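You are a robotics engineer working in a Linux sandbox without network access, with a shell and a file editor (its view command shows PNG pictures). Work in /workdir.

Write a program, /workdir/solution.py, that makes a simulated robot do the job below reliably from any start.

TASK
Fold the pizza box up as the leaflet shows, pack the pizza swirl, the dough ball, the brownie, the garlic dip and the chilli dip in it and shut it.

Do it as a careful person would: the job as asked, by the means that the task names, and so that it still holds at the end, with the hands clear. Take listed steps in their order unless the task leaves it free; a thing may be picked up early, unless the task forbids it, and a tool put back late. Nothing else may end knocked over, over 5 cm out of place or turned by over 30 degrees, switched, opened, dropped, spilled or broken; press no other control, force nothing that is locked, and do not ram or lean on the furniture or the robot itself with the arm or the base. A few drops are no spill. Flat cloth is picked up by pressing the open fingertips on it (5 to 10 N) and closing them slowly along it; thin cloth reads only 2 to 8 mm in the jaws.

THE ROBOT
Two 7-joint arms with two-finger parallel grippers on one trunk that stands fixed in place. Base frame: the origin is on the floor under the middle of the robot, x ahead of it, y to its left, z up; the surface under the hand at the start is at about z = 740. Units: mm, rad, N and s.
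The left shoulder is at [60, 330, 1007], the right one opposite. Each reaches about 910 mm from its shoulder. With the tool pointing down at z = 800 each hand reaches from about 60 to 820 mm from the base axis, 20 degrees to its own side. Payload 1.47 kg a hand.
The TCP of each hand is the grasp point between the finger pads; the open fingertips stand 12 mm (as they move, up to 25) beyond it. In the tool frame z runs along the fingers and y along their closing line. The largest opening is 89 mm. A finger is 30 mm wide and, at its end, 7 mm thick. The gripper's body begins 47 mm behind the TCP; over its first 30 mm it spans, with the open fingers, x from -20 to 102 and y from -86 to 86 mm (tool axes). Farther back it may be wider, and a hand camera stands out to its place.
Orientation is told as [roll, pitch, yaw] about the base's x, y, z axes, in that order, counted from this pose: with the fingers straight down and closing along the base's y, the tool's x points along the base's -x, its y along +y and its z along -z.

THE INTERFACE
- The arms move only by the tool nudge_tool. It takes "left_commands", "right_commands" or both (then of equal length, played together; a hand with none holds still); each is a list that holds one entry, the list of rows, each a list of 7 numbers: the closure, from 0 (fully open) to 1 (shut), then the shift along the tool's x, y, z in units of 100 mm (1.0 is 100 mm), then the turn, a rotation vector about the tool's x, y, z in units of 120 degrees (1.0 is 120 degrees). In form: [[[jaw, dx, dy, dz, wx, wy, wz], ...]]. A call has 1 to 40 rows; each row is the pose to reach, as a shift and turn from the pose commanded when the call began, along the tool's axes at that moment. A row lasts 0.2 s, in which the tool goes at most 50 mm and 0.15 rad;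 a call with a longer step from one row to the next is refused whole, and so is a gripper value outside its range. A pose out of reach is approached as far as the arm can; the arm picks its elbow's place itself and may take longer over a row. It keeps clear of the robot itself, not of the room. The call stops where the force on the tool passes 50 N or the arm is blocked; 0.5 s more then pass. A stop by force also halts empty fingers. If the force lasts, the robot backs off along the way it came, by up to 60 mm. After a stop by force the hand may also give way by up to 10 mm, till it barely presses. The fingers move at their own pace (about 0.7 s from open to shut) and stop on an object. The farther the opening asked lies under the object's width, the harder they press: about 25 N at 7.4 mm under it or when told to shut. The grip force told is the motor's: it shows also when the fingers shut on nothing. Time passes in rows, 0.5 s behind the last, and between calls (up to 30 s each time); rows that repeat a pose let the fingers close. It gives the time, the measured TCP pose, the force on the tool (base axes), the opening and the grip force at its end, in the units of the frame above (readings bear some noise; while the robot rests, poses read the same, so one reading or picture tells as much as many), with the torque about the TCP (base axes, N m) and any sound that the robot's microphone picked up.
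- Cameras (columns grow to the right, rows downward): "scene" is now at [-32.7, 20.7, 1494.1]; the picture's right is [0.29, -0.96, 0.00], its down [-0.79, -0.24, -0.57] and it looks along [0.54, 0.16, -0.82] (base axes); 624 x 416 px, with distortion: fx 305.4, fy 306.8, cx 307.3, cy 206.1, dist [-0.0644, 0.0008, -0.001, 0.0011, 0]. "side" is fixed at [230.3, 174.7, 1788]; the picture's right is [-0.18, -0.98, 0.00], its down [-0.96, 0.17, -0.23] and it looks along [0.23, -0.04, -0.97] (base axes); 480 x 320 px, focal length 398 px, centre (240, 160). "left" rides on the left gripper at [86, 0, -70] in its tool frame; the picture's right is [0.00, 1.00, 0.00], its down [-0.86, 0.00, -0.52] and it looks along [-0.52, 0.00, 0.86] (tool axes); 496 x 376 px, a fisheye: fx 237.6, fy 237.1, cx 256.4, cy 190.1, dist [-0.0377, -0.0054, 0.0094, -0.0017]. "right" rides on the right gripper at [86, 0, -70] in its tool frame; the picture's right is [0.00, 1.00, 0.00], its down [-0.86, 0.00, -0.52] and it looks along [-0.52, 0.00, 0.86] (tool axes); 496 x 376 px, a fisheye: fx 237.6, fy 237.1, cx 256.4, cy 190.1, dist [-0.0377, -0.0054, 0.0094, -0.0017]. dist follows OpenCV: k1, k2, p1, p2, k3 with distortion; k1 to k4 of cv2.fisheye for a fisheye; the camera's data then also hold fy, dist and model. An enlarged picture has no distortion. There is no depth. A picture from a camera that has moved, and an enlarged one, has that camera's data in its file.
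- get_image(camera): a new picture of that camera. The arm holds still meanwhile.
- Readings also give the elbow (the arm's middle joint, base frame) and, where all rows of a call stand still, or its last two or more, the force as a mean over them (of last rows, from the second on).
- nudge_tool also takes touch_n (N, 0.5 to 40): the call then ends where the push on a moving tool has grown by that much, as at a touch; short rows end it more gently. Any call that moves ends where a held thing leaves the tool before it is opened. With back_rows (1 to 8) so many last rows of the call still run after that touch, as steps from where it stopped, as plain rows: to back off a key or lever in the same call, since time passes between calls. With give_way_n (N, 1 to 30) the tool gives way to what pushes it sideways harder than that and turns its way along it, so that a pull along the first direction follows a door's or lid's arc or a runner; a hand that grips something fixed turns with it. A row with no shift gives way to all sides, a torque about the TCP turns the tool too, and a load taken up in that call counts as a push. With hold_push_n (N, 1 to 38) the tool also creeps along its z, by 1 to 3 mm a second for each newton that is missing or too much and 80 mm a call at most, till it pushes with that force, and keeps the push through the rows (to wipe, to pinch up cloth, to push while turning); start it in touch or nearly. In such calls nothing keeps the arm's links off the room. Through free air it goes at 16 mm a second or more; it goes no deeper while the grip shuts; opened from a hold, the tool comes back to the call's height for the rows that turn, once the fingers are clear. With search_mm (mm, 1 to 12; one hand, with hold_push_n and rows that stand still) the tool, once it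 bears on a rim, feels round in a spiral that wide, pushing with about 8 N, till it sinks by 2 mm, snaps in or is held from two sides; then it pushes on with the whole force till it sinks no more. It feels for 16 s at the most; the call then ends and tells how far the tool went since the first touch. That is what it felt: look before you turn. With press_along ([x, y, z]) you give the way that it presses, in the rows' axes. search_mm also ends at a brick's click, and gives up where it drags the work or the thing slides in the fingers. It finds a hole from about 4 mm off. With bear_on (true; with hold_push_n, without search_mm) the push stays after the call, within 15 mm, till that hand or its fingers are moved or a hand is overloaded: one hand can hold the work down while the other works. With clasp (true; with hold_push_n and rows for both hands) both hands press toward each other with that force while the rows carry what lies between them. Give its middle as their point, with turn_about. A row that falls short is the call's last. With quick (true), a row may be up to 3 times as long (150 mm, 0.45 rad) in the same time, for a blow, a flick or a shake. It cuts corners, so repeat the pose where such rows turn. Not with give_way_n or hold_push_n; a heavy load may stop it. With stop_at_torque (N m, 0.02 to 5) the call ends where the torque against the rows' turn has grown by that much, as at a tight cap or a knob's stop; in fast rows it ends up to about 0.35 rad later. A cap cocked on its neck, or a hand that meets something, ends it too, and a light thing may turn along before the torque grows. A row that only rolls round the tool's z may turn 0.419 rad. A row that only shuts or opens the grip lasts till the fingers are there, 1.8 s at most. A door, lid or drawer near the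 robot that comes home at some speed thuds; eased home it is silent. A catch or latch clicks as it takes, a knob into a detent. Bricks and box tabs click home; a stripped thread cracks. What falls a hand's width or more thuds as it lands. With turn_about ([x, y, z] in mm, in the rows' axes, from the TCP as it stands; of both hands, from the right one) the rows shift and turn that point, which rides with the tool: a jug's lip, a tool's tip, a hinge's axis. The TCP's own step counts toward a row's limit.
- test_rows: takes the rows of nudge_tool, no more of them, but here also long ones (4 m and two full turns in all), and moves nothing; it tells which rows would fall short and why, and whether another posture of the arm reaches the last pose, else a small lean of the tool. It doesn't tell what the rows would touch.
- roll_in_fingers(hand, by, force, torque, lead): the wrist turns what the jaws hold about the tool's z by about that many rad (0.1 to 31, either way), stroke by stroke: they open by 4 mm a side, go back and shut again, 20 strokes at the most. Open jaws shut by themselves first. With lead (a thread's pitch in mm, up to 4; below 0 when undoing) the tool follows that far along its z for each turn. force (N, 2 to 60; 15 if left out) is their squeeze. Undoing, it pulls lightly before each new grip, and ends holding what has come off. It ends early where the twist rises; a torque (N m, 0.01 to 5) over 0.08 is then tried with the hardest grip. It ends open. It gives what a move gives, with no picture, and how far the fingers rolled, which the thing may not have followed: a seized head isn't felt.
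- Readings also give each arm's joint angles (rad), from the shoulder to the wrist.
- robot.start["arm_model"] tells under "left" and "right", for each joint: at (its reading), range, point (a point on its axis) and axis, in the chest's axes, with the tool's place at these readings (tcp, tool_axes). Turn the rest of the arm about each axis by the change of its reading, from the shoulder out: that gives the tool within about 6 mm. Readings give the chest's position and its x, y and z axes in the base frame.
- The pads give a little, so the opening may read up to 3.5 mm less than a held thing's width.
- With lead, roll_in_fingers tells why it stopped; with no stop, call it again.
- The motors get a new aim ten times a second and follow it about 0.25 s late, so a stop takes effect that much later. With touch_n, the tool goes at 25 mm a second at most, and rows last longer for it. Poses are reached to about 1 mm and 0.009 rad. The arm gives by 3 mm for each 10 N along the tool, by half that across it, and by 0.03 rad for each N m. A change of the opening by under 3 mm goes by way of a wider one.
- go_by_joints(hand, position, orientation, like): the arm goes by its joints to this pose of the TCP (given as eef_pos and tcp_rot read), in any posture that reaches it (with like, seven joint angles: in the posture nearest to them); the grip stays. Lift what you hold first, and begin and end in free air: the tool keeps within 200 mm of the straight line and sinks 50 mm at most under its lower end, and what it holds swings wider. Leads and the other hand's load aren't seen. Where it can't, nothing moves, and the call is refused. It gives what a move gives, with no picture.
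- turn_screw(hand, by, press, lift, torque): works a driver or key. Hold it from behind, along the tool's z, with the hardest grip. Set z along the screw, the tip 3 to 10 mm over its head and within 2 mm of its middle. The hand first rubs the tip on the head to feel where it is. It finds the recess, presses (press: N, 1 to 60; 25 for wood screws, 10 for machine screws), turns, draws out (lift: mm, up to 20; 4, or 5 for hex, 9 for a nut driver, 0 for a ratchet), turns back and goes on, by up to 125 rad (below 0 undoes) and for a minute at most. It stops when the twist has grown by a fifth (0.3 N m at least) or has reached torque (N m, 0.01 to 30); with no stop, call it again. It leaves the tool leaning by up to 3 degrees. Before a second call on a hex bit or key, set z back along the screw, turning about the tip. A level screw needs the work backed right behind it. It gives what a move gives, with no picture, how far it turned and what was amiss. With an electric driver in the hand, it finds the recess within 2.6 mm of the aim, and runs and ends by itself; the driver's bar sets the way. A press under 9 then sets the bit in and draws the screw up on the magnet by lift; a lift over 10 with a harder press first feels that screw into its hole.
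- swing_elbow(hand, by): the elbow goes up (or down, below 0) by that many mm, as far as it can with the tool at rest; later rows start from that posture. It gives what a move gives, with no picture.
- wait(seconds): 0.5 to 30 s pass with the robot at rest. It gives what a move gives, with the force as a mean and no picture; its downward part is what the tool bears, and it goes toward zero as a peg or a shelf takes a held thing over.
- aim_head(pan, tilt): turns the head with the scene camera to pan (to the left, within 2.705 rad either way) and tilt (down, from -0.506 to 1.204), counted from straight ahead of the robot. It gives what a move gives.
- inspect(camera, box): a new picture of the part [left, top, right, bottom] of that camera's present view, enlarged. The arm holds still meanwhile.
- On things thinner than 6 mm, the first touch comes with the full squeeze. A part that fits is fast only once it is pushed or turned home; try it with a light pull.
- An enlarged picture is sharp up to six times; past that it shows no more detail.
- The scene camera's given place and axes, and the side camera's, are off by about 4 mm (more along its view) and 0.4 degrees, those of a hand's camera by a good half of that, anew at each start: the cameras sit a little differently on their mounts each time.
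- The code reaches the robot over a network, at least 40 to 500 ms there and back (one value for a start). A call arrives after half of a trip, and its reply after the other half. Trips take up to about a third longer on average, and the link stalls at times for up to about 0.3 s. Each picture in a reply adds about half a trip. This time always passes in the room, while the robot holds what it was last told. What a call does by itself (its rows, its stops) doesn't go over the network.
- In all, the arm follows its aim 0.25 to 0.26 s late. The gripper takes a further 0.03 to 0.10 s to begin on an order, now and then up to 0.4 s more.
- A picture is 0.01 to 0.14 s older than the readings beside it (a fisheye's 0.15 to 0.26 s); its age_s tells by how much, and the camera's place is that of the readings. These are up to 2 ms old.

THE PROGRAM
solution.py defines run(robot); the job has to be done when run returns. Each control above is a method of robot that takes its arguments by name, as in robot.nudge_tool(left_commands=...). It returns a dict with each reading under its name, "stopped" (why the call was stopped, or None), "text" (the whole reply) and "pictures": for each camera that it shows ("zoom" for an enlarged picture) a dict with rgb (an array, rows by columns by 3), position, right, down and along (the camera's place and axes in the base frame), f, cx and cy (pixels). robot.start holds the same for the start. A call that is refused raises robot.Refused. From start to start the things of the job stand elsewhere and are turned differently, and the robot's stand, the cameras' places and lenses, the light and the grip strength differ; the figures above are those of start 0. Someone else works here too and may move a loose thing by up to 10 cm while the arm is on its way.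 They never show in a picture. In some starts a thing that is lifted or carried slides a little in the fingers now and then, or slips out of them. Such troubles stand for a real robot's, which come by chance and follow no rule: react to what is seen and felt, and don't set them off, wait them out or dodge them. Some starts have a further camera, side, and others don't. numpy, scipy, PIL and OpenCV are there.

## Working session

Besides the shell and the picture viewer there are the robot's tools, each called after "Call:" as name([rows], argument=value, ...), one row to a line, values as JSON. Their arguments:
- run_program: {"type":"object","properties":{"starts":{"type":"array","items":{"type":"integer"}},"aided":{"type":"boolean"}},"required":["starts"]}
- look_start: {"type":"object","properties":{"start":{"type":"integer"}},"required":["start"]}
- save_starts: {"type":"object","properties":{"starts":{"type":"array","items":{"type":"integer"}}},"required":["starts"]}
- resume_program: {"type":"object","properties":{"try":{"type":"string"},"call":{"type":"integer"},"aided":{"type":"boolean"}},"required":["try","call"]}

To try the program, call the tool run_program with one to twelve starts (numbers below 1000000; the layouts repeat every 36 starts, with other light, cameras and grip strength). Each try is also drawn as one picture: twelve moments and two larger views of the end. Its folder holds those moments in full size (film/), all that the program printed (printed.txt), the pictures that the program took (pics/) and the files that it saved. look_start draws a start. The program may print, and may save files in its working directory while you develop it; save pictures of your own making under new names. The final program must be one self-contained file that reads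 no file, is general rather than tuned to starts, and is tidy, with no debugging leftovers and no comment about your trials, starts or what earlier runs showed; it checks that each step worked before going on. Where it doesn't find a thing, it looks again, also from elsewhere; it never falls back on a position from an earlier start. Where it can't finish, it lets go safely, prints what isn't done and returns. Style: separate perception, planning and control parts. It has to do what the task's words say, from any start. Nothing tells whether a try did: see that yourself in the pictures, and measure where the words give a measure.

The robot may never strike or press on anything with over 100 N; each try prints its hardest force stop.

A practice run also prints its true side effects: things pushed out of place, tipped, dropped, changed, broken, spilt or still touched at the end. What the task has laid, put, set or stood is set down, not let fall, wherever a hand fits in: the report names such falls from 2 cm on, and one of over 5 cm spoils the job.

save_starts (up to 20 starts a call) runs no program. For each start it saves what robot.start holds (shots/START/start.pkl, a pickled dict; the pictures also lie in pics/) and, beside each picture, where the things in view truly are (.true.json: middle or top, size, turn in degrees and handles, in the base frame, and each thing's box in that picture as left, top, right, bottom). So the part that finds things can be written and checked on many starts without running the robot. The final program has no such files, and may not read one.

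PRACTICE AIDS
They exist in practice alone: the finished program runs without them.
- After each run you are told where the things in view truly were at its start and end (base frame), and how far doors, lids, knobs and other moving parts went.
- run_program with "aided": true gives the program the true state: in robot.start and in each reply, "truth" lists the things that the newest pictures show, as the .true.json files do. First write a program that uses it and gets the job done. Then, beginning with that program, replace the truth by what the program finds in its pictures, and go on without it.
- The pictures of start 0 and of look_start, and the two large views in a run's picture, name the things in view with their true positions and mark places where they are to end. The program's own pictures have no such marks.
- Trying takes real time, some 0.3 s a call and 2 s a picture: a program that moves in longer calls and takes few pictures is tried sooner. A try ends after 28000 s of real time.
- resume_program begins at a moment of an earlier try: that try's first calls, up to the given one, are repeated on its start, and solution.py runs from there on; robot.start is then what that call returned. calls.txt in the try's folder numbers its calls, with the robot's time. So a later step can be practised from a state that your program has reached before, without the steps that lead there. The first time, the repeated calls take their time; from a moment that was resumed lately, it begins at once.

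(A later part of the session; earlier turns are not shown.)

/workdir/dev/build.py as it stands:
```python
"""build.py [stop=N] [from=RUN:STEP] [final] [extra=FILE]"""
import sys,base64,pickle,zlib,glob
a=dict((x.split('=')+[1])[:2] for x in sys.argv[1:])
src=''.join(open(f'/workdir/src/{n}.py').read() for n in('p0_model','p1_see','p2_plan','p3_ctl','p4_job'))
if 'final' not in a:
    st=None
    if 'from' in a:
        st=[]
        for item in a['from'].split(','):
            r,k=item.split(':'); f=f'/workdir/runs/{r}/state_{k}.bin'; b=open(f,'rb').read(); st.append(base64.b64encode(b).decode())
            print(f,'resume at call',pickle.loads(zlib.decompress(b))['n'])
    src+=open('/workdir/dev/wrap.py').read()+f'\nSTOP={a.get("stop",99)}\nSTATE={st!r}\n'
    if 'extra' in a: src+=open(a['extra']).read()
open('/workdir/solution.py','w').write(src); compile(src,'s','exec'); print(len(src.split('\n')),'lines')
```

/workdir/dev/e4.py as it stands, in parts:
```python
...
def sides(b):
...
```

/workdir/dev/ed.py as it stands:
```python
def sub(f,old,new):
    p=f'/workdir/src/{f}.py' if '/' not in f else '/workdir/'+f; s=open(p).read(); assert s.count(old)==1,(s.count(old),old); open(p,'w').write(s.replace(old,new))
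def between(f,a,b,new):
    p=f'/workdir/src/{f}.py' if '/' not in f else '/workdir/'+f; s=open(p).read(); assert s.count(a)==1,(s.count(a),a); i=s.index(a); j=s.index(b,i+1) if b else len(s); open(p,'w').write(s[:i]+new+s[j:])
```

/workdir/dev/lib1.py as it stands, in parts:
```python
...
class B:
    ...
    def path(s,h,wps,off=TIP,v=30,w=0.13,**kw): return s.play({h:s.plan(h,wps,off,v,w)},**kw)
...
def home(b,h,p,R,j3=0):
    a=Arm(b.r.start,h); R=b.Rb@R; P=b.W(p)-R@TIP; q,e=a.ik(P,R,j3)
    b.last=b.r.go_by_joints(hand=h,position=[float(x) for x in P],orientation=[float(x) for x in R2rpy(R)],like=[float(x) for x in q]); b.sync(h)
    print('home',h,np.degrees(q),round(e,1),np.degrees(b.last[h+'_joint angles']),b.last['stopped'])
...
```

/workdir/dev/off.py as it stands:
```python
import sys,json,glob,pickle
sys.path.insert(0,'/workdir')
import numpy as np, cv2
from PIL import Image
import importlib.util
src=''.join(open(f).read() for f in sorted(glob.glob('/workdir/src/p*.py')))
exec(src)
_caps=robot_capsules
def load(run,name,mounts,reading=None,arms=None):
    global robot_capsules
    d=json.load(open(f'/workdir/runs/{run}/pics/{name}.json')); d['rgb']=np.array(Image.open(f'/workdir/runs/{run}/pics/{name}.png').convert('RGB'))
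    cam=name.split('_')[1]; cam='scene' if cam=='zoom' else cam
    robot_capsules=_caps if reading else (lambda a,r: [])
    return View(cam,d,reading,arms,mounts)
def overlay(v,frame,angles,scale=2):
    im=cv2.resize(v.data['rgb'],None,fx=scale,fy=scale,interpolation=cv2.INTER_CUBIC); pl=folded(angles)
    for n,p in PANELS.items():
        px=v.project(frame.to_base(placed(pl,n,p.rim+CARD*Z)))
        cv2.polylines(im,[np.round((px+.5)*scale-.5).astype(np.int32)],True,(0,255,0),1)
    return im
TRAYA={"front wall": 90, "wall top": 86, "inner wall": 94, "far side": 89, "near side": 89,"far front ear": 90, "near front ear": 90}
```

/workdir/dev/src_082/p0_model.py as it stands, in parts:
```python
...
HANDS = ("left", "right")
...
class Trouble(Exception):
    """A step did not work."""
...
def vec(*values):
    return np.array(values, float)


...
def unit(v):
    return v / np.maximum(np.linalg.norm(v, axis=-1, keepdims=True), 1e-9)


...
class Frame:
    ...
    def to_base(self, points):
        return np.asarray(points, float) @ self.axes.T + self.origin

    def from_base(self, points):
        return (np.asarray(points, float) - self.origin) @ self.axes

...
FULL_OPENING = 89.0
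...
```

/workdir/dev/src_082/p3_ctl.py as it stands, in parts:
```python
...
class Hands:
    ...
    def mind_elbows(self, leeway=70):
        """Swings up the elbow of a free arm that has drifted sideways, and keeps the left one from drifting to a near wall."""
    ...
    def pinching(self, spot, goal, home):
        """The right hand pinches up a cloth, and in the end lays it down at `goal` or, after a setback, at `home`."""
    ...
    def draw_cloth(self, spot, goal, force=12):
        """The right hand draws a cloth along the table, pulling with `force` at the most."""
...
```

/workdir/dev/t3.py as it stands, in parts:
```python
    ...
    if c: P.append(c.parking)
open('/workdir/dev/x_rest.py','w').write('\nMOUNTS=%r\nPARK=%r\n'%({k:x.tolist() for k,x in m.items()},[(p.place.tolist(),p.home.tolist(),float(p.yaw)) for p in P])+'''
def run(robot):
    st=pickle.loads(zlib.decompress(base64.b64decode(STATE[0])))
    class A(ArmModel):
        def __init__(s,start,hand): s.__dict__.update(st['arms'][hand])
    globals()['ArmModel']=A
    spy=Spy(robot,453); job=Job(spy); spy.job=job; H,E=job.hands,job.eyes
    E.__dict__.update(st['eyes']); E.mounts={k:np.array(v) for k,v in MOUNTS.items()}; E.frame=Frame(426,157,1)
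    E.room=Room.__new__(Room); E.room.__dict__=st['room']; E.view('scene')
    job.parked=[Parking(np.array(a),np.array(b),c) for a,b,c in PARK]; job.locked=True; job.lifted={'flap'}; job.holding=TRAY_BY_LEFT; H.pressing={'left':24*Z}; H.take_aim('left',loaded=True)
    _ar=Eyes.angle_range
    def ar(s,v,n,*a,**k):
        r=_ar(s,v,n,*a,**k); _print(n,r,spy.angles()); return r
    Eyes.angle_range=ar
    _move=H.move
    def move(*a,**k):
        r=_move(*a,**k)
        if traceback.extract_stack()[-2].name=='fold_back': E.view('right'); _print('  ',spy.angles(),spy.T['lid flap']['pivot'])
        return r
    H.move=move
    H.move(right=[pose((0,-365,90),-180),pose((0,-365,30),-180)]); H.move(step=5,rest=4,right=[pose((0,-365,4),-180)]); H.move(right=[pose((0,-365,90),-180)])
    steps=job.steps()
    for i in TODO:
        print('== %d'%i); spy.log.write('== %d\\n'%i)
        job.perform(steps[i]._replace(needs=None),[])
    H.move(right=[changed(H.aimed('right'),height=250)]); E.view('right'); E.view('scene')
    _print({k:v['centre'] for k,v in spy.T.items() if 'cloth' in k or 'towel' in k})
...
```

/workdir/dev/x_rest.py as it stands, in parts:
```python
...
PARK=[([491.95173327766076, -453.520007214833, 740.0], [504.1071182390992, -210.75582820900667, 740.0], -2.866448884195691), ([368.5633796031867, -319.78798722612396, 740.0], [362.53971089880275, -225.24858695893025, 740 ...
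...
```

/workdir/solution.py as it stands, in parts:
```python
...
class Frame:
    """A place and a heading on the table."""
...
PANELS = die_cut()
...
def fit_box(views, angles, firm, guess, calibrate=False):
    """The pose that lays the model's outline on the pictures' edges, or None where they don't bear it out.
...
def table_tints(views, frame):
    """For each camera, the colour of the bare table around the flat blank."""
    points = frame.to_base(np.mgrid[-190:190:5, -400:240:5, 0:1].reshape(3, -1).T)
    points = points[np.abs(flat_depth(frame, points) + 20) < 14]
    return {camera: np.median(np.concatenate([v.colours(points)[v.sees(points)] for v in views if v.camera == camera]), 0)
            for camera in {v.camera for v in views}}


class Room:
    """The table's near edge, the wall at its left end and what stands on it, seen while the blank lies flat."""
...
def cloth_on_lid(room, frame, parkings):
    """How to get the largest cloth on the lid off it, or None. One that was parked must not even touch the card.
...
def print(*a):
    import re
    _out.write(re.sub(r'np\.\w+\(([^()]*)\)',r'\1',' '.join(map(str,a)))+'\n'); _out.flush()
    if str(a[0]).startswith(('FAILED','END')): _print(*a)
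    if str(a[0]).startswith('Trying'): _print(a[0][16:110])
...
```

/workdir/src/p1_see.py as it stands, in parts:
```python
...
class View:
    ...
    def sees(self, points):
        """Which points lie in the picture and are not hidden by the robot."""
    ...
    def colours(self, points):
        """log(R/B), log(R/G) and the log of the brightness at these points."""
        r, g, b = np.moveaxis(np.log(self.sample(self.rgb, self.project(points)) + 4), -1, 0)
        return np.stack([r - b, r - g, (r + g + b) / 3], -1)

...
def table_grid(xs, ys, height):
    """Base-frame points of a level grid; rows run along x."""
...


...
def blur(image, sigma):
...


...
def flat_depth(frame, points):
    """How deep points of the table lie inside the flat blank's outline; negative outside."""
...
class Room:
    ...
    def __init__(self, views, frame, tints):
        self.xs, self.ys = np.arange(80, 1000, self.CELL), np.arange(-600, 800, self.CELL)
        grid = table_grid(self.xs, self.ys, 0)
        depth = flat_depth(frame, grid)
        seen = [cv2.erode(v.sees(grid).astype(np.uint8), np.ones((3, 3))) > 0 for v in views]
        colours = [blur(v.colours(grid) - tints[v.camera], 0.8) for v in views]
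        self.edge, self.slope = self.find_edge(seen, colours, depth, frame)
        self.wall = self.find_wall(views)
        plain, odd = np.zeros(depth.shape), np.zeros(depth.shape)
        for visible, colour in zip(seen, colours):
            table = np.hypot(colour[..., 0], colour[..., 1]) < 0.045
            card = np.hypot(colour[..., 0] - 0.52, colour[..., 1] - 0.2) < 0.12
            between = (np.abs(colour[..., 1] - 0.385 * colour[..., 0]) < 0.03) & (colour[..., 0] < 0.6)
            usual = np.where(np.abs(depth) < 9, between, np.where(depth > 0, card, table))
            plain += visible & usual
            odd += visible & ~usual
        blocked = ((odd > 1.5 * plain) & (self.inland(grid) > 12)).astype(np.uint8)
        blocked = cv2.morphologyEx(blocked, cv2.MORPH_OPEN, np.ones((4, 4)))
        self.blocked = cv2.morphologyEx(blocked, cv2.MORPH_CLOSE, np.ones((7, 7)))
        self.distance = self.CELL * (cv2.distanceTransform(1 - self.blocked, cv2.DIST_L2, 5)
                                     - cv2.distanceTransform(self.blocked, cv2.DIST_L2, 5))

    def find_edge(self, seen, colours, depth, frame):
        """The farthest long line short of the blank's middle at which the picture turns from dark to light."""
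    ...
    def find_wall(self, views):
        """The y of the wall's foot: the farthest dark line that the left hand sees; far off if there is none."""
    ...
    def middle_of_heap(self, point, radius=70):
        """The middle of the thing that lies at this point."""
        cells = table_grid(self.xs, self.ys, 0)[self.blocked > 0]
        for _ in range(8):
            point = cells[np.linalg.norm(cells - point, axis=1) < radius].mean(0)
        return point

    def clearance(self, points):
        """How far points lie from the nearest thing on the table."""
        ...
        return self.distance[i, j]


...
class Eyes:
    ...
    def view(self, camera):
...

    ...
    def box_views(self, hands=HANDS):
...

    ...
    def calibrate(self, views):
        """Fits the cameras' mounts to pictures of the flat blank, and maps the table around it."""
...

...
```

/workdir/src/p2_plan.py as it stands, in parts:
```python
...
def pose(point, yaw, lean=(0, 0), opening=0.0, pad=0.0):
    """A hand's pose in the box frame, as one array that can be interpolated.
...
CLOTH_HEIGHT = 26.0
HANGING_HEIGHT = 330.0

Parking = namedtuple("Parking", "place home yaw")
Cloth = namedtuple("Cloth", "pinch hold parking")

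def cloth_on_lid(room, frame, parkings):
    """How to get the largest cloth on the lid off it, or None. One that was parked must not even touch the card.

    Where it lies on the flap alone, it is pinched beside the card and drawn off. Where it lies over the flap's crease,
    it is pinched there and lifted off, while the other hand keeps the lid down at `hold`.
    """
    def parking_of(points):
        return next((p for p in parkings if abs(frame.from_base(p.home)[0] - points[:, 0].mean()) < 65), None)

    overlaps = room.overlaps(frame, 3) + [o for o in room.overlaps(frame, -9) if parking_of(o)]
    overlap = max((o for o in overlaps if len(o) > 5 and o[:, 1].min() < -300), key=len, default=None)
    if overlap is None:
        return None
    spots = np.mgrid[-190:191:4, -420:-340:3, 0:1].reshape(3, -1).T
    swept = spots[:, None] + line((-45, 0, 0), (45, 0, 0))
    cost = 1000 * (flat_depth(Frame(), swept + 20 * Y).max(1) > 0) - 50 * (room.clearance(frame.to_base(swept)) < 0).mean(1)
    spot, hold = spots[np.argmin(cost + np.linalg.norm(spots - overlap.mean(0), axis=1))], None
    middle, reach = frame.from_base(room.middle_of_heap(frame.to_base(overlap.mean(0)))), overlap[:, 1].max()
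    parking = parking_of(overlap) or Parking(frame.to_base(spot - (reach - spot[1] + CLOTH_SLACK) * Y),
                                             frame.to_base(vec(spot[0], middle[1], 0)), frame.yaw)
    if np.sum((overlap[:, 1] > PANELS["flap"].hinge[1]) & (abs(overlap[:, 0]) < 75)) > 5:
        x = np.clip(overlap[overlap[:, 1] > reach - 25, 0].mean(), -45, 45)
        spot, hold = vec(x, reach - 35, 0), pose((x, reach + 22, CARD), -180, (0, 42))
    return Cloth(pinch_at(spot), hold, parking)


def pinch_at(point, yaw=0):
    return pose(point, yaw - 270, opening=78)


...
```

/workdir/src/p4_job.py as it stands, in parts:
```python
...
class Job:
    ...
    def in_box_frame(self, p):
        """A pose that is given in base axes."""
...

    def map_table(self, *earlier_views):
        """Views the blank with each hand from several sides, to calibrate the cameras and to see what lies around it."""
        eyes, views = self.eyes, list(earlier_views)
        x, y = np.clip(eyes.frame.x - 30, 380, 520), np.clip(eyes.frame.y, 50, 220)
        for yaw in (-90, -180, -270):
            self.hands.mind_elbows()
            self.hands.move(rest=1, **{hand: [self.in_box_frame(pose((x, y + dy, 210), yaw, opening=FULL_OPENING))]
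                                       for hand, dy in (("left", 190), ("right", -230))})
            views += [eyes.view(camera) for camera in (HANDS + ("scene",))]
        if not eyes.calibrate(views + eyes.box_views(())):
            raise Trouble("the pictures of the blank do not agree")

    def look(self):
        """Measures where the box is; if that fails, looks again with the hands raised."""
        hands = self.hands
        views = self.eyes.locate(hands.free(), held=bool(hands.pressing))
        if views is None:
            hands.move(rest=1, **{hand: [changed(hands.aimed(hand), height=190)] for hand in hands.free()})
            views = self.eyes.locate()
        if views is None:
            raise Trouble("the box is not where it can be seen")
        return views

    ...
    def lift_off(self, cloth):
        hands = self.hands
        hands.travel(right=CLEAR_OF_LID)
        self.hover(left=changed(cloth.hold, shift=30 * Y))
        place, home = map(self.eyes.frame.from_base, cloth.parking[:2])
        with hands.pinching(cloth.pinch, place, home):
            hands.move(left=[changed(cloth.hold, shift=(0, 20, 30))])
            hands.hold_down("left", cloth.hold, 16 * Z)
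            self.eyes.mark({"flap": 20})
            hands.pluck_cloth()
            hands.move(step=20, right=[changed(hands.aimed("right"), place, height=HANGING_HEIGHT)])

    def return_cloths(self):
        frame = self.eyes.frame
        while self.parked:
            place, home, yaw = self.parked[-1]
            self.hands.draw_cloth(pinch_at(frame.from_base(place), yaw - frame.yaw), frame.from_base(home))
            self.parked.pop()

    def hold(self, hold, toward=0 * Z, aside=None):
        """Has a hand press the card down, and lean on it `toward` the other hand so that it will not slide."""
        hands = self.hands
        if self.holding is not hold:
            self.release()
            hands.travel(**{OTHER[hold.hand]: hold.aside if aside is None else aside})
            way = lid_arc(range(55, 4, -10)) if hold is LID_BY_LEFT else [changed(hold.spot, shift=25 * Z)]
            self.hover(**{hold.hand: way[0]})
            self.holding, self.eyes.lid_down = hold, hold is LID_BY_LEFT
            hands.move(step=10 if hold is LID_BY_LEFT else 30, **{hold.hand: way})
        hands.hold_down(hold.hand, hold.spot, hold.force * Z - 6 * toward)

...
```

```bash
cd /workdir; cp -r src dev/src_086; python - <<'EOF'
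exec(open('/workdir/dev/ed.py').read())
between('p1_see','''        grid = table_grid(self.xs, self.ys, 0)
        depth = flat_depth(frame, grid)
''','''            table = np.hypot(''','''        depth = flat_depth(frame, table_grid(self.xs, self.ys, 0))
        self.edge, self.slope = self.find_edge(*self.from_above(views, tints), depth, frame)
        self.wall = self.find_wall(views)
        self.map_things(views, tints, depth)

    def from_above(self, views, tints):
        """For each picture, which cells of the table it shows, and their colours."""
        grid = table_grid(self.xs, self.ys, 0)
        return ([cv2.erode(v.sees(grid).astype(np.uint8), np.ones((3, 3))) > 0 for v in views],
                [blur(v.colours(grid) - tints[v.camera], 0.8) for v in views])

    def map_things(self, views, tints, depth=-np.inf):
        """Marks the cells that look neither like the table nor, where their `depth` is within the blank, like card."""
        grid = table_grid(self.xs, self.ys, 0)
        plain, odd = np.zeros(grid.shape[:2]), np.zeros(grid.shape[:2])
        for visible, colour in zip(*self.from_above(views, tints)):
''')
sub('p1_see','''        """The middle of the thing that lies at this point."""
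        cells = table_grid(self.xs, self.ys, 0)[self.blocked > 0]
        for _ in range(8):
''','''        """The middle of the thing that lies at this point."""
        cells = table_grid(self.xs, self.ys, 0)[self.blocked > 0]
        if self.clearance(point) > radius / 2:
            raise Trouble("the cloth is not to be seen")
        for _ in range(8):
''')
sub('p2_plan','''HANGING_HEIGHT = 330.0

Parking = namedtuple("Parking", "place home yaw")
''','''CLOTH_LAG = 25.0
CLOTH_TOLERANCE = 27.0
HANGING_HEIGHT = 330.0

Parking = namedtuple("Parking", "place goal home yaw")
''')
sub('p2_plan','frame.from_base(p.home)[0]','frame.from_base(p.goal)[0]')
sub('p2_plan','frame.to_base(vec(spot[0], middle[1], 0)), frame.yaw)','frame.to_base(vec(spot[0], middle[1], 0)), frame.to_base(middle), frame.yaw)')
sub('p2_plan','''def pinch_at(point, yaw=0):''','''def further_draws(room, parking):
    """The draw that a cloth still needs after it was drawn to its goal; none if its middle lies at home."""
    middle = room.middle_of_heap(parking.goal)
    way = parking.home - middle
    if np.linalg.norm(way) < CLOTH_TOLERANCE:
        return []
    return [parking._replace(place=middle, goal=parking.home + CLOTH_LAG * unit(way))]


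def pinch_at(point, yaw=0):''')
between('p4_job','''    def map_table(self''','''    def look(self''','''    def views_of_table(self):
        """Pictures of the table from each hand, from several sides."""
        eyes, views = self.eyes, []
        x, y = np.clip(eyes.frame.x - 30, 380, 520), np.clip(eyes.frame.y, 50, 220)
        for yaw in (-90, -180, -270):
            self.hands.mind_elbows()
            self.hands.move(rest=1, **{hand: [self.in_box_frame(pose((x, y + dy, 210), yaw, opening=FULL_OPENING))]
                                       for hand, dy in (("left", 190), ("right", -230))})
            views += [eyes.view(camera) for camera in (HANDS + ("scene",))]
        return views

    def map_table(self, *earlier_views):
        """Calibrates the cameras on the blank and sees what lies around it."""
        if not self.eyes.calibrate([*earlier_views, *self.views_of_table(), *self.eyes.box_views(())]):
            raise Trouble("the pictures of the blank do not agree")

''')
between('p4_job','''    def return_cloths(self''','''    def hold(self''','''    def return_cloths(self):
        """Draws each parked cloth back, till it is seen to lie where it lay."""
        eyes, frame = self.eyes, self.eyes.frame
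        for _ in range(3 * len(self.parked)):
            place, goal, _, yaw = self.parked[-1]
            self.hands.draw_cloth(pinch_at(frame.from_base(place), yaw - frame.yaw), frame.from_base(goal))
            self.parked[-1] = self.parked[-1]._replace(place=goal)
            eyes.room.map_things(self.views_of_table(), eyes.tints)
            self.parked[-1:] = further_draws(eyes.room, self.parked[-1])
            if not self.parked:
                break
        if self.parked:
            raise Trouble("the cloth does not lie where it lay")

''')
sub('p4_job','''        place, home = map(self.eyes.frame.from_base, cloth.parking[:2])
        with hands.pinching(cloth.pinch, place, home):''','''        place, back = map(self.eyes.frame.from_base, (cloth.parking.place, cloth.parking.goal))
        with hands.pinching(cloth.pinch, place, back):''')
sub('dev/t3.py','(p.place.tolist(),p.home.tolist(),float(p.yaw))','(p.place.tolist(),p.goal.tolist(),p.home.tolist(),float(p.yaw))')
sub('dev/t3.py','[Parking(np.array(a),np.array(b),c) for a,b,c in PARK]','[Parking(np.array(a),np.array(b),np.array(h),c) for a,b,h,c in PARK]')
EOF
grep -n "class Trouble" -A3 src/*.py; python dev/t3.py; grep -n PARK= dev/x_rest.py; grep -n "== \|^[0-9]* " runs/086_start140/printed.txt | tail; ls runs/086_start140 | head -20; grep -n "==" -B1 -A2 runs/086_start140/log* | tail -12 | cut -c1-200; tail -3 runs/086_start140/calls.txt | cut -c1-200; ls runs/086_start140/pics | tail -8
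```

```text
src/p0_model.py:30:class Trouble(Exception):
src/p0_model.py-31-    """A step did not work."""
src/p0_model.py-32-
src/p0_model.py-33-
480.76203291960144 162.86609120599263 -2.866448884195691
[19, 477] Cloth(pinch=array([  45.        , -317.94469215,    0.        , -270.        ,
          0.        ,    0.        ,   78.        ,    0.        ]), hold=array([  45.        , -260.94469215,    3.        , -180.        ,
          0.        ,   42.        ,    0.        ,    0.        ]), parking=Parking(place=array([ 491.95173328, -453.52000721,  740.        ]), goal=array([ 504.10711824, -210.75582821,  740.        ]), home=array([ 505.48063781, -210.82460137,  740.        ]), yaw=np.float64(-2.866448884195691)))
472.2401041108816 160.3899960445486 3.6457274122130023
[12] Cloth(pinch=array([-134., -348.,    0., -270.,    0.,    0.,   78.,    0.]), hold=None, parking=Parking(place=array([ 368.5633796 , -319.78798723,  740.        ]), goal=array([ 362.5397109 , -225.24858696,  740.        ]), home=array([ 341.2718894 , -226.60368664,  740.        ]), yaw=np.float64(3.6457274122130023)))
3:PARK=[([491.95173327766076, -453.520007214833, 740.0], [504.1071182390992, -210.75582820900667, 740.0], [505.48063781321184, -210.82460136674263, 740.0], -2.866448884195691), ([368.5633796031867, -319.78798722612396, 740.0], [362.53971089880275, -225.24858695893025, 740.0], [341.2718894009217, -226.60368663594463, 740.0], 3.6457274122130023)]
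1:   Fs=90 Ns=90 Ffe=90 Nfe=90 Fbe=87 Nbe=90 f1=90 f2=93 f3=86 k3=16 [433.0, -175.0, 741.0]
2:   Fs=90 Ns=90 Ffe=90 Nfe=90 Fbe=87 Nbe=90 f1=90 f2=93 f3=86 k2=5 k3=30 [433.0, -173.0, 779.0]
3:   Fs=90 Ns=90 Ffe=90 Nfe=90 Fbe=87 Nbe=90 f1=90 f2=93 f3=86 k1=90 k2=23 k3=24 [426.0, 143.0, 967.0]
4:   Fs=90 Ns=90 Ffe=90 Nfe=90 Fbe=87 Nbe=90 f1=90 f2=94 f3=86 k1=90 k2=23 k3=21 [432.0, -142.0, 862.0]
calls.txt
calls_log.txt
film
film.png
looks.pkl
out.txt
pics
printed.txt
solution.py
585 1050.4 s nudge_tool
586 1050.5 s get_image
587 1050.7 s get_image
609_zoom.json
609_zoom.png
610_right.json
610_right.png
642_right.json
642_right.png
643_scene.json
643_scene.pnggrep: runs/086_start140/log*: No such file or directory
```

```bash
cd /workdir; cat > dev/t4.py <<'EOF'
exec(open('/workdir/dev/off.py').read())
import os
R='082_start140'; m={c:np.zeros(6) for c in('scene','left','right')}
def rng(R,a,b): return [load(R,os.path.basename(f)[:-4],m) for f in sorted(glob.glob(f'/workdir/runs/{R}/pics/*.png')) if a<=int(os.path.basename(f).split('_')[0])<=b]
v=rng(R,2,18); f=fit_box(v,{},list(PANELS),Frame(482,163,-3),calibrate=True); t=table_tints(v,f); room=Room(v,f,t); c=cloth_on_lid(room,f,[])
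print(c.parking, room.edge, room.wall)
print(further_draws(room,c.parking))
room.map_things(rng('086_start140',642,643),t); print(further_draws(room,c.parking))
room.map_things(v,t); print(room.middle_of_heap(c.parking.goal))
EOF
python dev/t4.py; python dev/build.py final; python -m pyflakes solution.py 2>&1 | head; python - <<'EOF'
import re,ast,collections
s=open('/workdir/solution.py').read(); t=ast.parse(s)
names=[n.name for n in ast.walk(t) if isinstance(n,(ast.FunctionDef,ast.ClassDef))]+[x.id for n in t.body if isinstance(n,ast.Assign) for tt in n.targets for x in ast.walk(tt) if isinstance(x,ast.Name)]+[(a.asname or a.name) for n in t.body if isinstance(n,(ast.Import,ast.ImportFrom)) for a in n.names]
print([n for n in names if len(re.findall(r'\b'+n+r'\b',s))<2]); print(max(map(len,s.split('\n'))))
EOF
```

```text
Parking(place=array([ 491.95173328, -453.52000721,  740.        ]), goal=array([ 504.10711824, -210.75582821,  740.        ]), home=array([ 505.48063781, -210.82460137,  740.        ]), yaw=np.float64(-2.866448884195691)) 188.0 702.0
[]
[Parking(place=array([ 506.2806574 , -285.46144121,  740.        ]), goal=array([ 505.21268246, -185.82603741,  740.        ]), home=array([ 505.48063781, -210.82460137,  740.        ]), yaw=np.float64(-2.866448884195691))]
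[ 499.07112971 -211.56485356  740.        ]
1940 lines
python3.13: No module named pyflakes
[]
134
```

Call:
run_program(starts=[176,175,171,170,120,121,122,123,124,125,127,129], aided=false)

```text
start 176: the program ran to its end; ended at 713 s after 455 calls; force stops 1, the hardest at 50 N; side effects: red towel was pushed out of place; picture: runs/087_start176/film.png
truly, at the start (base frame, mm): pizza box middle [482.0, 163.0, 741.0], turned 177.0 degrees; pizza swirl middle [474.0, 575.0, 761.0], turned -85.0 degrees; pizza box inside top [482.0, 161.0, 743.0], turned 177.0 degrees; dough ball middle [379.0, 567.0, 764.0], turned -45.0 degrees; brownie middle [285.0, 559.0, 760.0], turned -77.0 degrees; garlic dip middle [434.0, 494.0, 762.0], turned 95.0 degrees; chilli dip middle [338.0, 486.0, 762.0], turned 115.0 degrees; white serving board middle [383.0, 527.0, 745.0], turned 95.0 degrees; pizza box back wall middle [475.0, 40.0, 742.0], turned to 0.1 degrees (shut 90.0, open 0.0); pizza box right back ear middle [358.0, 47.0, 742.0], turned to 0.0 degrees (shut 90.0, open 0.0); pizza box right side middle [364.0, 169.0, 741.0], turned to 0.0 degrees (shut 90.0, open 0.0); pizza box right front ear middle [370.0, 291.0, 742.0], turned to 0.0 degrees (shut 90.0, open 0.0); pizza box inner wall middle [491.0, 345.0, 742.0], turned to 0.0 degrees (shut 90.0, open 0.0); pizza box left back ear middle [593.0, 35.0, 741.0], turned to 0.0 degrees (shut 90.0, open 0.0); pizza box left side middle [600.0, 157.0, 741.0], turned to 0.0 degrees (shut 90.0, open 0.0); pizza box lid middle [469.0, -78.0, 743.0], turned to 0.7 degrees (shut 90.0, open 0.0)
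truly, at the end (base frame, mm): pizza box middle [448.0, 188.0, 741.0], turned -172.0 degrees; pizza swirl middle [474.0, 575.0, 761.0], turned -85.0 degrees; pizza box inside top [448.0, 187.0, 743.0], turned -172.0 degrees; dough ball middle [379.0, 567.0, 764.0], turned -45.0 degrees; brownie middle [285.0, 559.0, 760.0], turned -77.0 degrees; garlic dip middle [434.0, 494.0, 762.0], turned 95.0 degrees; chilli dip middle [338.0, 486.0, 762.0], turned 115.0 degrees; pizza box wall top middle [436.0, 281.0, 795.0], turned to 89.8 degrees (shut 90.0, open 0.0); pizza box lid flap middle [493.0, -147.0, 813.0], turned to 31.5 degrees (shut 90.0, open 0.0); pizza box inner wall middle [436.0, 277.0, 768.0], turned to 89.4 degrees (shut 90.0, open 0.0); pizza box front wall middle [436.0, 284.0, 768.0], turned to 89.5 degrees (shut 90.0, open 0.0); pizza box left front ear middle [498.0, 289.0, 768.0], turned to 89.6 degrees (shut 90.0, open 0.0); pizza box right front ear middle [374.0, 273.0, 768.0], turned to 89.6 degrees (shut 90.0, open 0.0); pizza box left side middle [539.0, 200.0, 768.0], turned to 89.6 degrees (shut 90.0, open 0.0); pizza box right side middle [357.0, 176.0, 768.0], turned to 89.4 degrees (shut 90.0, open 0.0); pizza box lid middle [479.0, -46.0, 769.0], turned to 17.6 degrees (shut 90.0, open 0.0)
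truly, parts that move: pizza box back wall turns from 90 (shut) to 0 (open) degrees: 0.1 at the start, -0.1 to 1.1 on the way, -0 at the end; pizza box right back ear turns from 90 (shut) to 0 (open) degrees: 0 at the start, -52.4 to 154.9 on the way, 91 at the end; pizza box right side turns from 90 (shut) to 0 (open) degrees: 0 at the start, 0 to 153 on the way, 89.4 at the end; pizza box right front ear turns from 90 (shut) to 0 (open) degrees: 0 at the start, -52.5 to 148.1 on the way, 89.6 at the end; pizza box inner wall turns from 90 (shut) to 0 (open) degrees: 0 at the start, 0 to 109.8 on the way, 89.4 at the end; pizza box left back ear turns from 90 (shut) to 0 (open) degrees: 0 at the start, -66 to 155.9 on the way, 91.5 at the end; pizza box left side turns from 90 (shut) to 0 (open) degrees: 0 at the start, 0 to 157 on the way, 89.6 at the end; pizza box lid turns from 90 (shut) to 0 (open) degrees: 0.7 at the start, -0.2 to 18.5 on the way, 17.6 at the end
Trying again to get the cloth off the blank: stopped in row 1 (left hand): the force on the tool passed its limit at 50 N (the readings are from after the stop); the commanded pose is now the measured one
Trying again to fold up the back wall: the back wall does not stay up
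Trying again to fold up the back wall: the back wall does not stay up
Trying again to fold up the back wall: the back wall does not stay up
Trying again to fold up the back wall: the back wall does not stay up
Could not fold up the back wall: the back wall does not stay up
Not done: fold up the back wall; fold up the far wing; fold up the flap; fold up the near wing; pack the pizza swirl; pack the dough ball; pack the brownie; pack the garlic dip; pack the chilli dip; shut the lid; put the cloth back

start 175: the program ran to its end; ended at 1134 s after 614 calls; force stops 0; side effects: none; picture: runs/087_start175/film.png
truly, at the start (base frame, mm): pizza box middle [374.0, 210.0, 741.0], turned 179.0 degrees; pizza swirl middle [423.0, 528.0, 761.0], turned 95.0 degrees; pizza box inside top [374.0, 208.0, 743.0], turned 179.0 degrees; dough ball middle [518.0, 536.0, 764.0], turned 135.0 degrees; brownie middle [613.0, 544.0, 760.0], turned 103.0 degrees; garlic dip middle [464.0, 609.0, 762.0], turned -85.0 degrees; chilli dip middle [559.0, 618.0, 762.0], turned -65.0 degrees; pizza box left lid wing middle [477.0, -37.0, 741.0], turned to 0.0 degrees (shut 90.0, open 0.0); pizza box left back ear middle [489.0, 85.0, 741.0], turned to 0.0 degrees (shut 90.0, open 0.0); pizza box lid middle [369.0, -31.0, 741.0], turned to 0.0 degrees (shut 90.0, open 0.0); pizza box back wall middle [371.0, 87.0, 741.0], turned to -0.0 degrees (shut 90.0, open 0.0); pizza box leaflet middle [688.0, 136.0, 873.0], turned -85.0 degrees; pizza box inner wall middle [377.0, 392.0, 741.0], turned to -0.0 degrees (shut 90.0, open 0.0); pizza box wall top middle [377.0, 363.0, 741.0], turned to -0.0 degrees (shut 90.0, open 0.0); white serving board middle [515.0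, 576.0, 745.0], turned -85.0 degrees; pizza box left side middle [492.0, 208.0, 741.0], turned to 0.0 degrees (shut 90.0, open 0.0)
truly, at the end (base frame, mm): pizza box middle [415.0, 234.0, 741.0], turned 173.0 degrees; pizza swirl middle [444.0, 196.0, 754.0], turned 59.0 degrees; pizza box inside top [414.0, 233.0, 743.0], turned 173.0 degrees; dough ball middle [375.0, 204.0, 757.0], turned 103.0 degrees; brownie middle [422.0, 266.0, 753.0], turned 82.0 degrees; garlic dip middle [368.0, 274.0, 755.0], turned -127.0 degrees; chilli dip middle [469.0, 261.0, 755.0], turned -32.0 degrees; pizza box wall top middle [426.0, 327.0, 795.0], turned to 87.4 degrees (shut 90.0, open 0.0); pizza box right front ear middle [365.0, 335.0, 768.0], turned to 89.6 degrees (shut 90.0, open 0.0); pizza box front wall middle [427.0, 330.0, 768.0], turned to 89.5 degrees (shut 90.0, open 0.0); pizza box inner wall middle [426.0, 323.0, 769.0], turned to 91.9 degrees (shut 90.0, open 0.0); pizza box lid flap middle [425.0, 319.0, 767.0], turned to 85.7 degrees (shut 90.0, open 0.0); pizza box left front ear middle [488.0, 319.0, 768.0], turned to 89.6 degrees (shut 90.0, open 0.0); pizza box back wall middle [403.0, 137.0, 768.0], turned to 87.7 degrees (shut 90.0, open 0.0); pizza box lid middle [414.0, 227.0, 792.0], turned to 94.1 degrees (shut 90.0, open 0.0); pizza box left back ear middle [465.0, 134.0, 768.0], turned to 89.5 degrees (shut 90.0, open 0.0)
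truly, parts that move: pizza box left lid wing turns from 90 (shut) to 0 (open) degrees: 0 at the start, 0 to 163.7 on the way, 96.1 at the end; pizza box left back ear turns from 90 (shut) to 0 (open) degrees: 0 at the start, -68 to 155.3 on the way, 89.5 at the end; pizza box lid turns from 90 (shut) to 0 (open) degrees: 0 at the start, -0.2 to 94.1 on the way, 94.1 at the end; pizza box back wall turns from 90 (shut) to 0 (open) degrees: -0 at the start, -0.1 to 90.5 on the way, 87.7 at the end; pizza box inner wall turns from 90 (shut) to 0 (open) degrees: -0 at the start, -0 to 109.4 on the way, 91.9 at the end; pizza box wall top turns from 90 (shut) to 0 (open) degrees: -0 at the start, -0 to 97.4 on the way, 87.4 at the end; pizza box left side turns from 90 (shut) to 0 (open) degrees: 0 at the start, 0 to 157.9 on the way, 90.2 at the end; pizza box front wall turns from 90 (shut) to 0 (open) degrees: -0 at the start, -0.1 to 90.5 on the way, 89.5 at the end
The box is folded, packed and shut.

start 171: the program ran to its end; ended at 1529 s after 838 calls; force stops 0; side effects: red towel was pushed out of place; yellow cloth was pushed out of place; picture: runs/087_start171/film.png
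truly, at the start (base frame, mm): pizza box middle [468.0, 181.0, 742.0], turned -155.0 degrees; pizza swirl middle [454.0, 508.0, 761.0], turned 90.0 degrees; pizza box inside top [469.0, 179.0, 743.0], turned -155.0 degrees; dough ball middle [549.0, 508.0, 764.0], turned 130.0 degrees; brownie middle [644.0, 509.0, 760.0], turned 98.0 degrees; garlic dip middle [501.0, 586.0, 762.0], turned -90.0 degrees; chilli dip middle [597.0, 587.0, 762.0], turned -70.0 degrees; pizza box inner wall middle [391.0, 346.0, 742.0], turned to -0.0 degrees (shut 90.0, open 0.0); pizza box wall top middle [403.0, 319.0, 742.0], turned to -0.0 degrees (shut 90.0, open 0.0); pizza box front wall middle [416.0, 292.0, 742.0], turned to 0.0 degrees (shut 90.0, open 0.0); pizza box right back ear middle [413.0, 20.0, 742.0], turned to 0.0 degrees (shut 90.0, open 0.0); white serving board middle [549.0, 548.0, 745.0], turned -90.0 degrees; pizza box back wall middle [521.0, 69.0, 742.0], turned to -0.0 degrees (shut 90.0, open 0.0); pizza box right lid wing middle [474.0, -87.0, 742.0], turned to -0.0 degrees (shut 90.0, open 0.0); pizza box left front ear middle [523.0, 342.0, 742.0], turned to 0.0 degrees (shut 90.0, open 0.0); pizza box lid middle [571.0, -38.0, 742.0], turned to 0.5 degrees (shut 90.0, open 0.0)
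truly, at the end (base frame, mm): pizza box middle [427.0, 262.0, 741.0], turned 172.0 degrees; pizza swirl middle [453.0, 224.0, 754.0], turned 58.0 degrees; pizza box inside top [427.0, 260.0, 743.0], turned 172.0 degrees; dough ball middle [388.0, 232.0, 757.0], turned 102.0 degrees; brownie middle [434.0, 294.0, 753.0], turned 82.0 degrees; garlic dip middle [380.0, 304.0, 755.0], turned -127.0 degrees; chilli dip middle [484.0, 288.0, 755.0], turned -104.0 degrees; pizza box wall top middle [440.0, 355.0, 794.0], turned to 91.1 degrees (shut 90.0, open 0.0); pizza box right front ear middle [379.0, 363.0, 768.0], turned to 89.6 degrees (shut 90.0, open 0.0); pizza box front wall middle [441.0, 358.0, 768.0], turned to 89.5 degrees (shut 90.0, open 0.0); pizza box inner wall middle [440.0, 351.0, 768.0], turned to 88.1 degrees (shut 90.0, open 0.0); pizza box lid flap middle [439.0, 346.0, 766.0], turned to 85.4 degrees (shut 90.0, open 0.0); pizza box left front ear middle [502.0, 346.0, 768.0], turned to 89.6 degrees (shut 90.0, open 0.0); pizza box lid middle [426.0, 255.0, 791.0], turned to 94.3 degrees (shut 90.0, open 0.0); pizza box right lid wing middle [343.0, 269.0, 770.0], turned to 95.1 degrees (shut 90.0, open 0.0); pizza box right side middle [337.0, 274.0, 768.0], turned to 90.1 degrees (shut 90.0, open 0.0)
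truly, parts that move: pizza box inner wall turns from 90 (shut) to 0 (open) degrees: -0 at the start, -0 to 109.3 on the way, 88.1 at the end; pizza box wall top turns from 90 (shut) to 0 (open) degrees: -0 at the start, -0 to 97.8 on the way, 91.1 at the end; pizza box front wall turns from 90 (shut) to 0 (open) degrees: 0 at the start, -0.1 to 90.4 on the way, 89.5 at the end; pizza box right back ear turns from 90 (shut) to 0 (open) degrees: 0 at the start, -52.8 to 157.3 on the way, 89.5 at the end; pizza box back wall turns from 90 (shut) to 0 (open) degrees: -0 at the start, -0.1 to 90.5 on the way, 87.8 at the end; pizza box right lid wing turns from 90 (shut) to 0 (open) degrees: -0 at the start, -0 to 163.2 on the way, 95.1 at the end; pizza box left front ear turns from 90 (shut) to 0 (open) degrees: 0 at the start, -65.9 to 154 on the way, 89.6 at the end; pizza box lid turns from 90 (shut) to 0 (open) degrees: 0.5 at the start, -0.2 to 94.3 on the way, 94.3 at the end
Trying again to put the cloth back: the cloth does not lie where it lay
Trying again to put the cloth back: the cloth does not lie where it lay
Trying again to put the cloth back: the cloth does not lie where it lay
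Trying again to put the cloth back: the cloth is not to be seen
Could not put the cloth back: the cloth is not to be seen
Not done: put the cloth back

start 170: the program ran to its end; ended at 967 s after 525 calls; force stops 0; side effects: none; picture: runs/087_start170/film.png
truly, at the start (base frame, mm): pizza box middle [418.0, 114.0, 741.0], turned -169.0 degrees; pizza swirl middle [321.0, 450.0, 761.0], turned 83.0 degrees; pizza box inside top [419.0, 112.0, 743.0], turned -169.0 degrees; dough ball middle [415.0, 439.0, 764.0], turned 123.0 degrees; brownie middle [509.0, 427.0, 760.0], turned 91.0 degrees; garlic dip middle [377.0, 522.0, 762.0], turned -97.0 degrees; chilli dip middle [472.0, 510.0, 762.0], turned -77.0 degrees; white serving board middle [420.0, 478.0, 745.0], turned -97.0 degrees; pizza box back wall middle [442.0, -7.0, 741.0], turned to -0.0 degrees (shut 90.0, open 0.0); pizza box left back ear middle [557.0, 16.0, 741.0], turned to 0.0 degrees (shut 90.0, open 0.0); pizza box left side middle [534.0, 136.0, 741.0], turned to 0.0 degrees (shut 90.0, open 0.0); pizza box lid middle [464.0, -123.0, 741.0], turned to 0.0 degrees (shut 90.0, open 0.0); pizza box right back ear middle [326.0, -29.0, 741.0], turned to 0.0 degrees (shut 90.0, open 0.0); pizza box left lid wing middle [571.0, -106.0, 741.0], turned to 0.0 degrees (shut 90.0, open 0.0); pizza box inner wall middle [384.0, 293.0, 741.0], turned to -0.0 degrees (shut 90.0, open 0.0); pizza box right side middle [302.0, 91.0, 741.0], turned to 0.0 degrees (shut 90.0, open 0.0)
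truly, at the end (base frame, mm): pizza box middle [417.0, 112.0, 741.0], turned -169.0 degrees; pizza swirl middle [456.0, 83.0, 754.0], turned 70.0 degrees; pizza box inside top [417.0, 110.0, 743.0], turned -169.0 degrees; dough ball middle [390.0, 70.0, 757.0], turned 117.0 degrees; brownie middle [415.0, 144.0, 753.0], turned 100.0 degrees; garlic dip middle [361.0, 134.0, 755.0], turned -46.0 degrees; chilli dip middle [459.0, 154.0, 755.0], turned -103.0 degrees; pizza box wall top middle [399.0, 203.0, 795.0], turned to 85.7 degrees (shut 90.0, open 0.0); pizza box front wall middle [398.0, 207.0, 768.0], turned to 89.5 degrees (shut 90.0, open 0.0); pizza box inner wall middle [400.0, 200.0, 769.0], turned to 93.5 degrees (shut 90.0, open 0.0); pizza box lid flap middle [401.0, 195.0, 766.0], turned to 85.5 degrees (shut 90.0, open 0.0); pizza box left front ear middle [460.0, 215.0, 768.0], turned to 89.6 degrees (shut 90.0, open 0.0); pizza box right front ear middle [338.0, 191.0, 768.0], turned to 89.6 degrees (shut 90.0, open 0.0); pizza box right back ear middle [374.0, 8.0, 768.0], turned to 89.6 degrees (shut 90.0, open 0.0); pizza box back wall middle [436.0, 16.0, 768.0], turned to 87.8 degrees (shut 90.0, open 0.0); pizza box lid middle [418.0, 105.0, 791.0], turned to 94.3 degrees (shut 90.0, open 0.0)
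truly, parts that move: pizza box back wall turns from 90 (shut) to 0 (open) degrees: -0 at the start, -0.1 to 90.5 on the way, 87.8 at the end; pizza box left back ear turns from 90 (shut) to 0 (open) degrees: 0 at the start, -67.7 to 154.8 on the way, 89.6 at the end; pizza box left side turns from 90 (shut) to 0 (open) degrees: 0 at the start, 0 to 157.8 on the way, 89.2 at the end; pizza box lid turns from 90 (shut) to 0 (open) degrees: 0 at the start, -0.1 to 94.3 on the way, 94.3 at the end; pizza box right back ear turns from 90 (shut) to 0 (open) degrees: 0 at the start, -54.5 to 151.3 on the way, 89.6 at the end; pizza box left lid wing turns from 90 (shut) to 0 (open) degrees: 0 at the start, 0 to 163.7 on the way, 95 at the end; pizza box inner wall turns from 90 (shut) to 0 (open) degrees: -0 at the start, -0 to 110 on the way, 93.5 at the end; pizza box right side turns from 90 (shut) to 0 (open) degrees: 0 at the start, 0 to 153.6 on the way, 89.1 at the end
The box is folded, packed and shut.

start 120: the program ran to its end; ended at 833 s after 515 calls; force stops 0; side effects: none; picture: runs/087_start120/film.png
truly, at the start (base frame, mm): pizza box middle [509.0, 206.0, 741.0], turned 144.0 degrees; pizza swirl middle [439.0, 454.0, 761.0], turned 101.0 degrees; pizza box inside top [508.0, 205.0, 743.0], turned 144.0 degrees; dough ball middle [532.0, 472.0, 764.0], turned 141.0 degrees; brownie middle [625.0, 490.0, 760.0], turned 109.0 degrees; garlic dip middle [470.0, 539.0, 762.0], turned -79.0 degrees; chilli dip middle [564.0, 558.0, 762.0], turned -59.0 degrees; pizza box left lid wing middle [452.0, -55.0, 741.0], turned to 0.0 degrees (shut 90.0, open 0.0); pizza box left back ear middle [533.0, 38.0, 741.0], turned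 to 0.0 degrees (shut 90.0, open 0.0); pizza box lid middle [367.0, 11.0, 741.0], turned to -0.0 degrees (shut 90.0, open 0.0); pizza box back wall middle [437.0, 107.0, 741.0], turned to -0.0 degrees (shut 90.0, open 0.0); white serving board middle [524.0, 511.0, 745.0], turned -79.0 degrees; pizza box lid flap middle [300.0, -80.0, 741.0], turned to 0.0 degrees (shut 90.0, open 0.0); pizza box right front ear middle [486.0, 375.0, 741.0], turned to -0.0 degrees (shut 90.0, open 0.0); pizza box left side middle [605.0, 137.0, 741.0], turned to 0.0 degrees (shut 90.0, open 0.0); pizza box right lid wing middle [278.0, 72.0, 741.0], turned to 0.0 degrees (shut 90.0, open 0.0)
truly, at the end (base frame, mm): pizza box middle [473.0, 190.0, 741.0], turned 171.0 degrees; pizza swirl middle [500.0, 150.0, 754.0], turned 73.0 degrees; pizza box inside top [473.0, 188.0, 743.0], turned 171.0 degrees; dough ball middle [436.0, 160.0, 757.0], turned -144.0 degrees; brownie middle [482.0, 221.0, 753.0], turned 81.0 degrees; garlic dip middle [429.0, 230.0, 755.0], turned -108.0 degrees; chilli dip middle [531.0, 213.0, 755.0], turned -92.0 degrees; pizza box wall top middle [487.0, 282.0, 795.0], turned to 83.6 degrees (shut 90.0, open 0.0); pizza box front wall middle [488.0, 286.0, 768.0], turned to 89.5 degrees (shut 90.0, open 0.0); pizza box inner wall middle [487.0, 279.0, 769.0], turned to 95.6 degrees (shut 90.0, open 0.0); pizza box lid flap middle [486.0, 274.0, 766.0], turned to 85.5 degrees (shut 90.0, open 0.0); pizza box left front ear middle [549.0, 273.0, 768.0], turned to 89.6 degrees (shut 90.0, open 0.0); pizza box right front ear middle [426.0, 292.0, 768.0], turned to 89.6 degrees (shut 90.0, open 0.0); pizza box back wall middle [458.0, 94.0, 768.0], turned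 to 87.8 degrees (shut 90.0, open 0.0); pizza box right back ear middle [397.0, 107.0, 768.0], turned to 89.7 degrees (shut 90.0, open 0.0); pizza box left back ear middle [520.0, 88.0, 768.0], turned to 89.7 degrees (shut 90.0, open 0.0)
truly, parts that move: pizza box left lid wing turns from 90 (shut) to 0 (open) degrees: 0 at the start, 0 to 162.2 on the way, 94.1 at the end; pizza box left back ear turns from 90 (shut) to 0 (open) degrees: 0 at the start, -67.6 to 152.7 on the way, 89.7 at the end; pizza box lid turns from 90 (shut) to 0 (open) degrees: -0 at the start, -0.2 to 94.3 on the way, 94.3 at the end; pizza box back wall turns from 90 (shut) to 0 (open) degrees: -0 at the start, -0.1 to 90.5 on the way, 87.8 at the end; pizza box lid flap turns from 90 (shut) to 0 (open) degrees: 0 at the start, 0 to 101.4 on the way, 85.5 at the end; pizza box right front ear turns from 90 (shut) to 0 (open) degrees: -0 at the start, -61 to 149.9 on the way, 89.6 at the end; pizza box left side turns from 90 (shut) to 0 (open) degrees: 0 at the start, 0 to 157.7 on the way, 89 at the end; pizza box right lid wing turns from 90 (shut) to 0 (open) degrees: 0 at the start, 0 to 164.7 on the way, 95.6 at the end
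Trying again to pack the dough ball: it has slipped out of the fingers
Trying again to pack the garlic dip: it has slipped out of the fingers
The box is folded, packed and shut.

start 121: the program ran to its end; ended at 531 s after 331 calls; force stops 1, the hardest at 50 N; side effects: red towel was pushed out of place; yellow cloth was pushed out of place; picture: runs/087_start121/film.png
truly, at the start (base frame, mm): pizza box middle [413.0, 51.0, 741.0], turned 167.0 degrees; pizza swirl middle [550.0, 451.0, 761.0], turned -101.0 degrees; pizza box inside top [413.0, 49.0, 743.0], turned 167.0 degrees; dough ball middle [456.0, 468.0, 764.0], turned -61.0 degrees; brownie middle [363.0, 486.0, 760.0], turned -93.0 degrees; garlic dip middle [489.0, 383.0, 762.0], turned 79.0 degrees; chilli dip middle [395.0, 401.0, 762.0], turned 99.0 degrees; pizza box left side middle [528.0, 24.0, 741.0], turned to -0.0 degrees (shut 90.0, open 0.0); pizza box back wall middle [385.0, -69.0, 742.0], turned to 0.0 degrees (shut 90.0, open 0.0); white serving board middle [449.0, 429.0, 745.0], turned 79.0 degrees; pizza box left back ear middle [501.0, -95.0, 742.0], turned to 0.0 degrees (shut 90.0, open 0.0); pizza box front wall middle [441.0, 171.0, 742.0], turned to 0.1 degrees (shut 90.0, open 0.0); pizza box left front ear middle [556.0, 144.0, 742.0], turned to 0.1 degrees (shut 90.0, open 0.0); pizza box right side middle [298.0, 77.0, 741.0], turned to 0.0 degrees (shut 90.0, open 0.0); pizza box wall top middle [448.0, 200.0, 742.0], turned to -0.0 degrees (shut 90.0, open 0.0); pizza box right back ear middle [271.0, -42.0, 741.0], turned to 0.0 degrees (shut 90.0, open 0.0)
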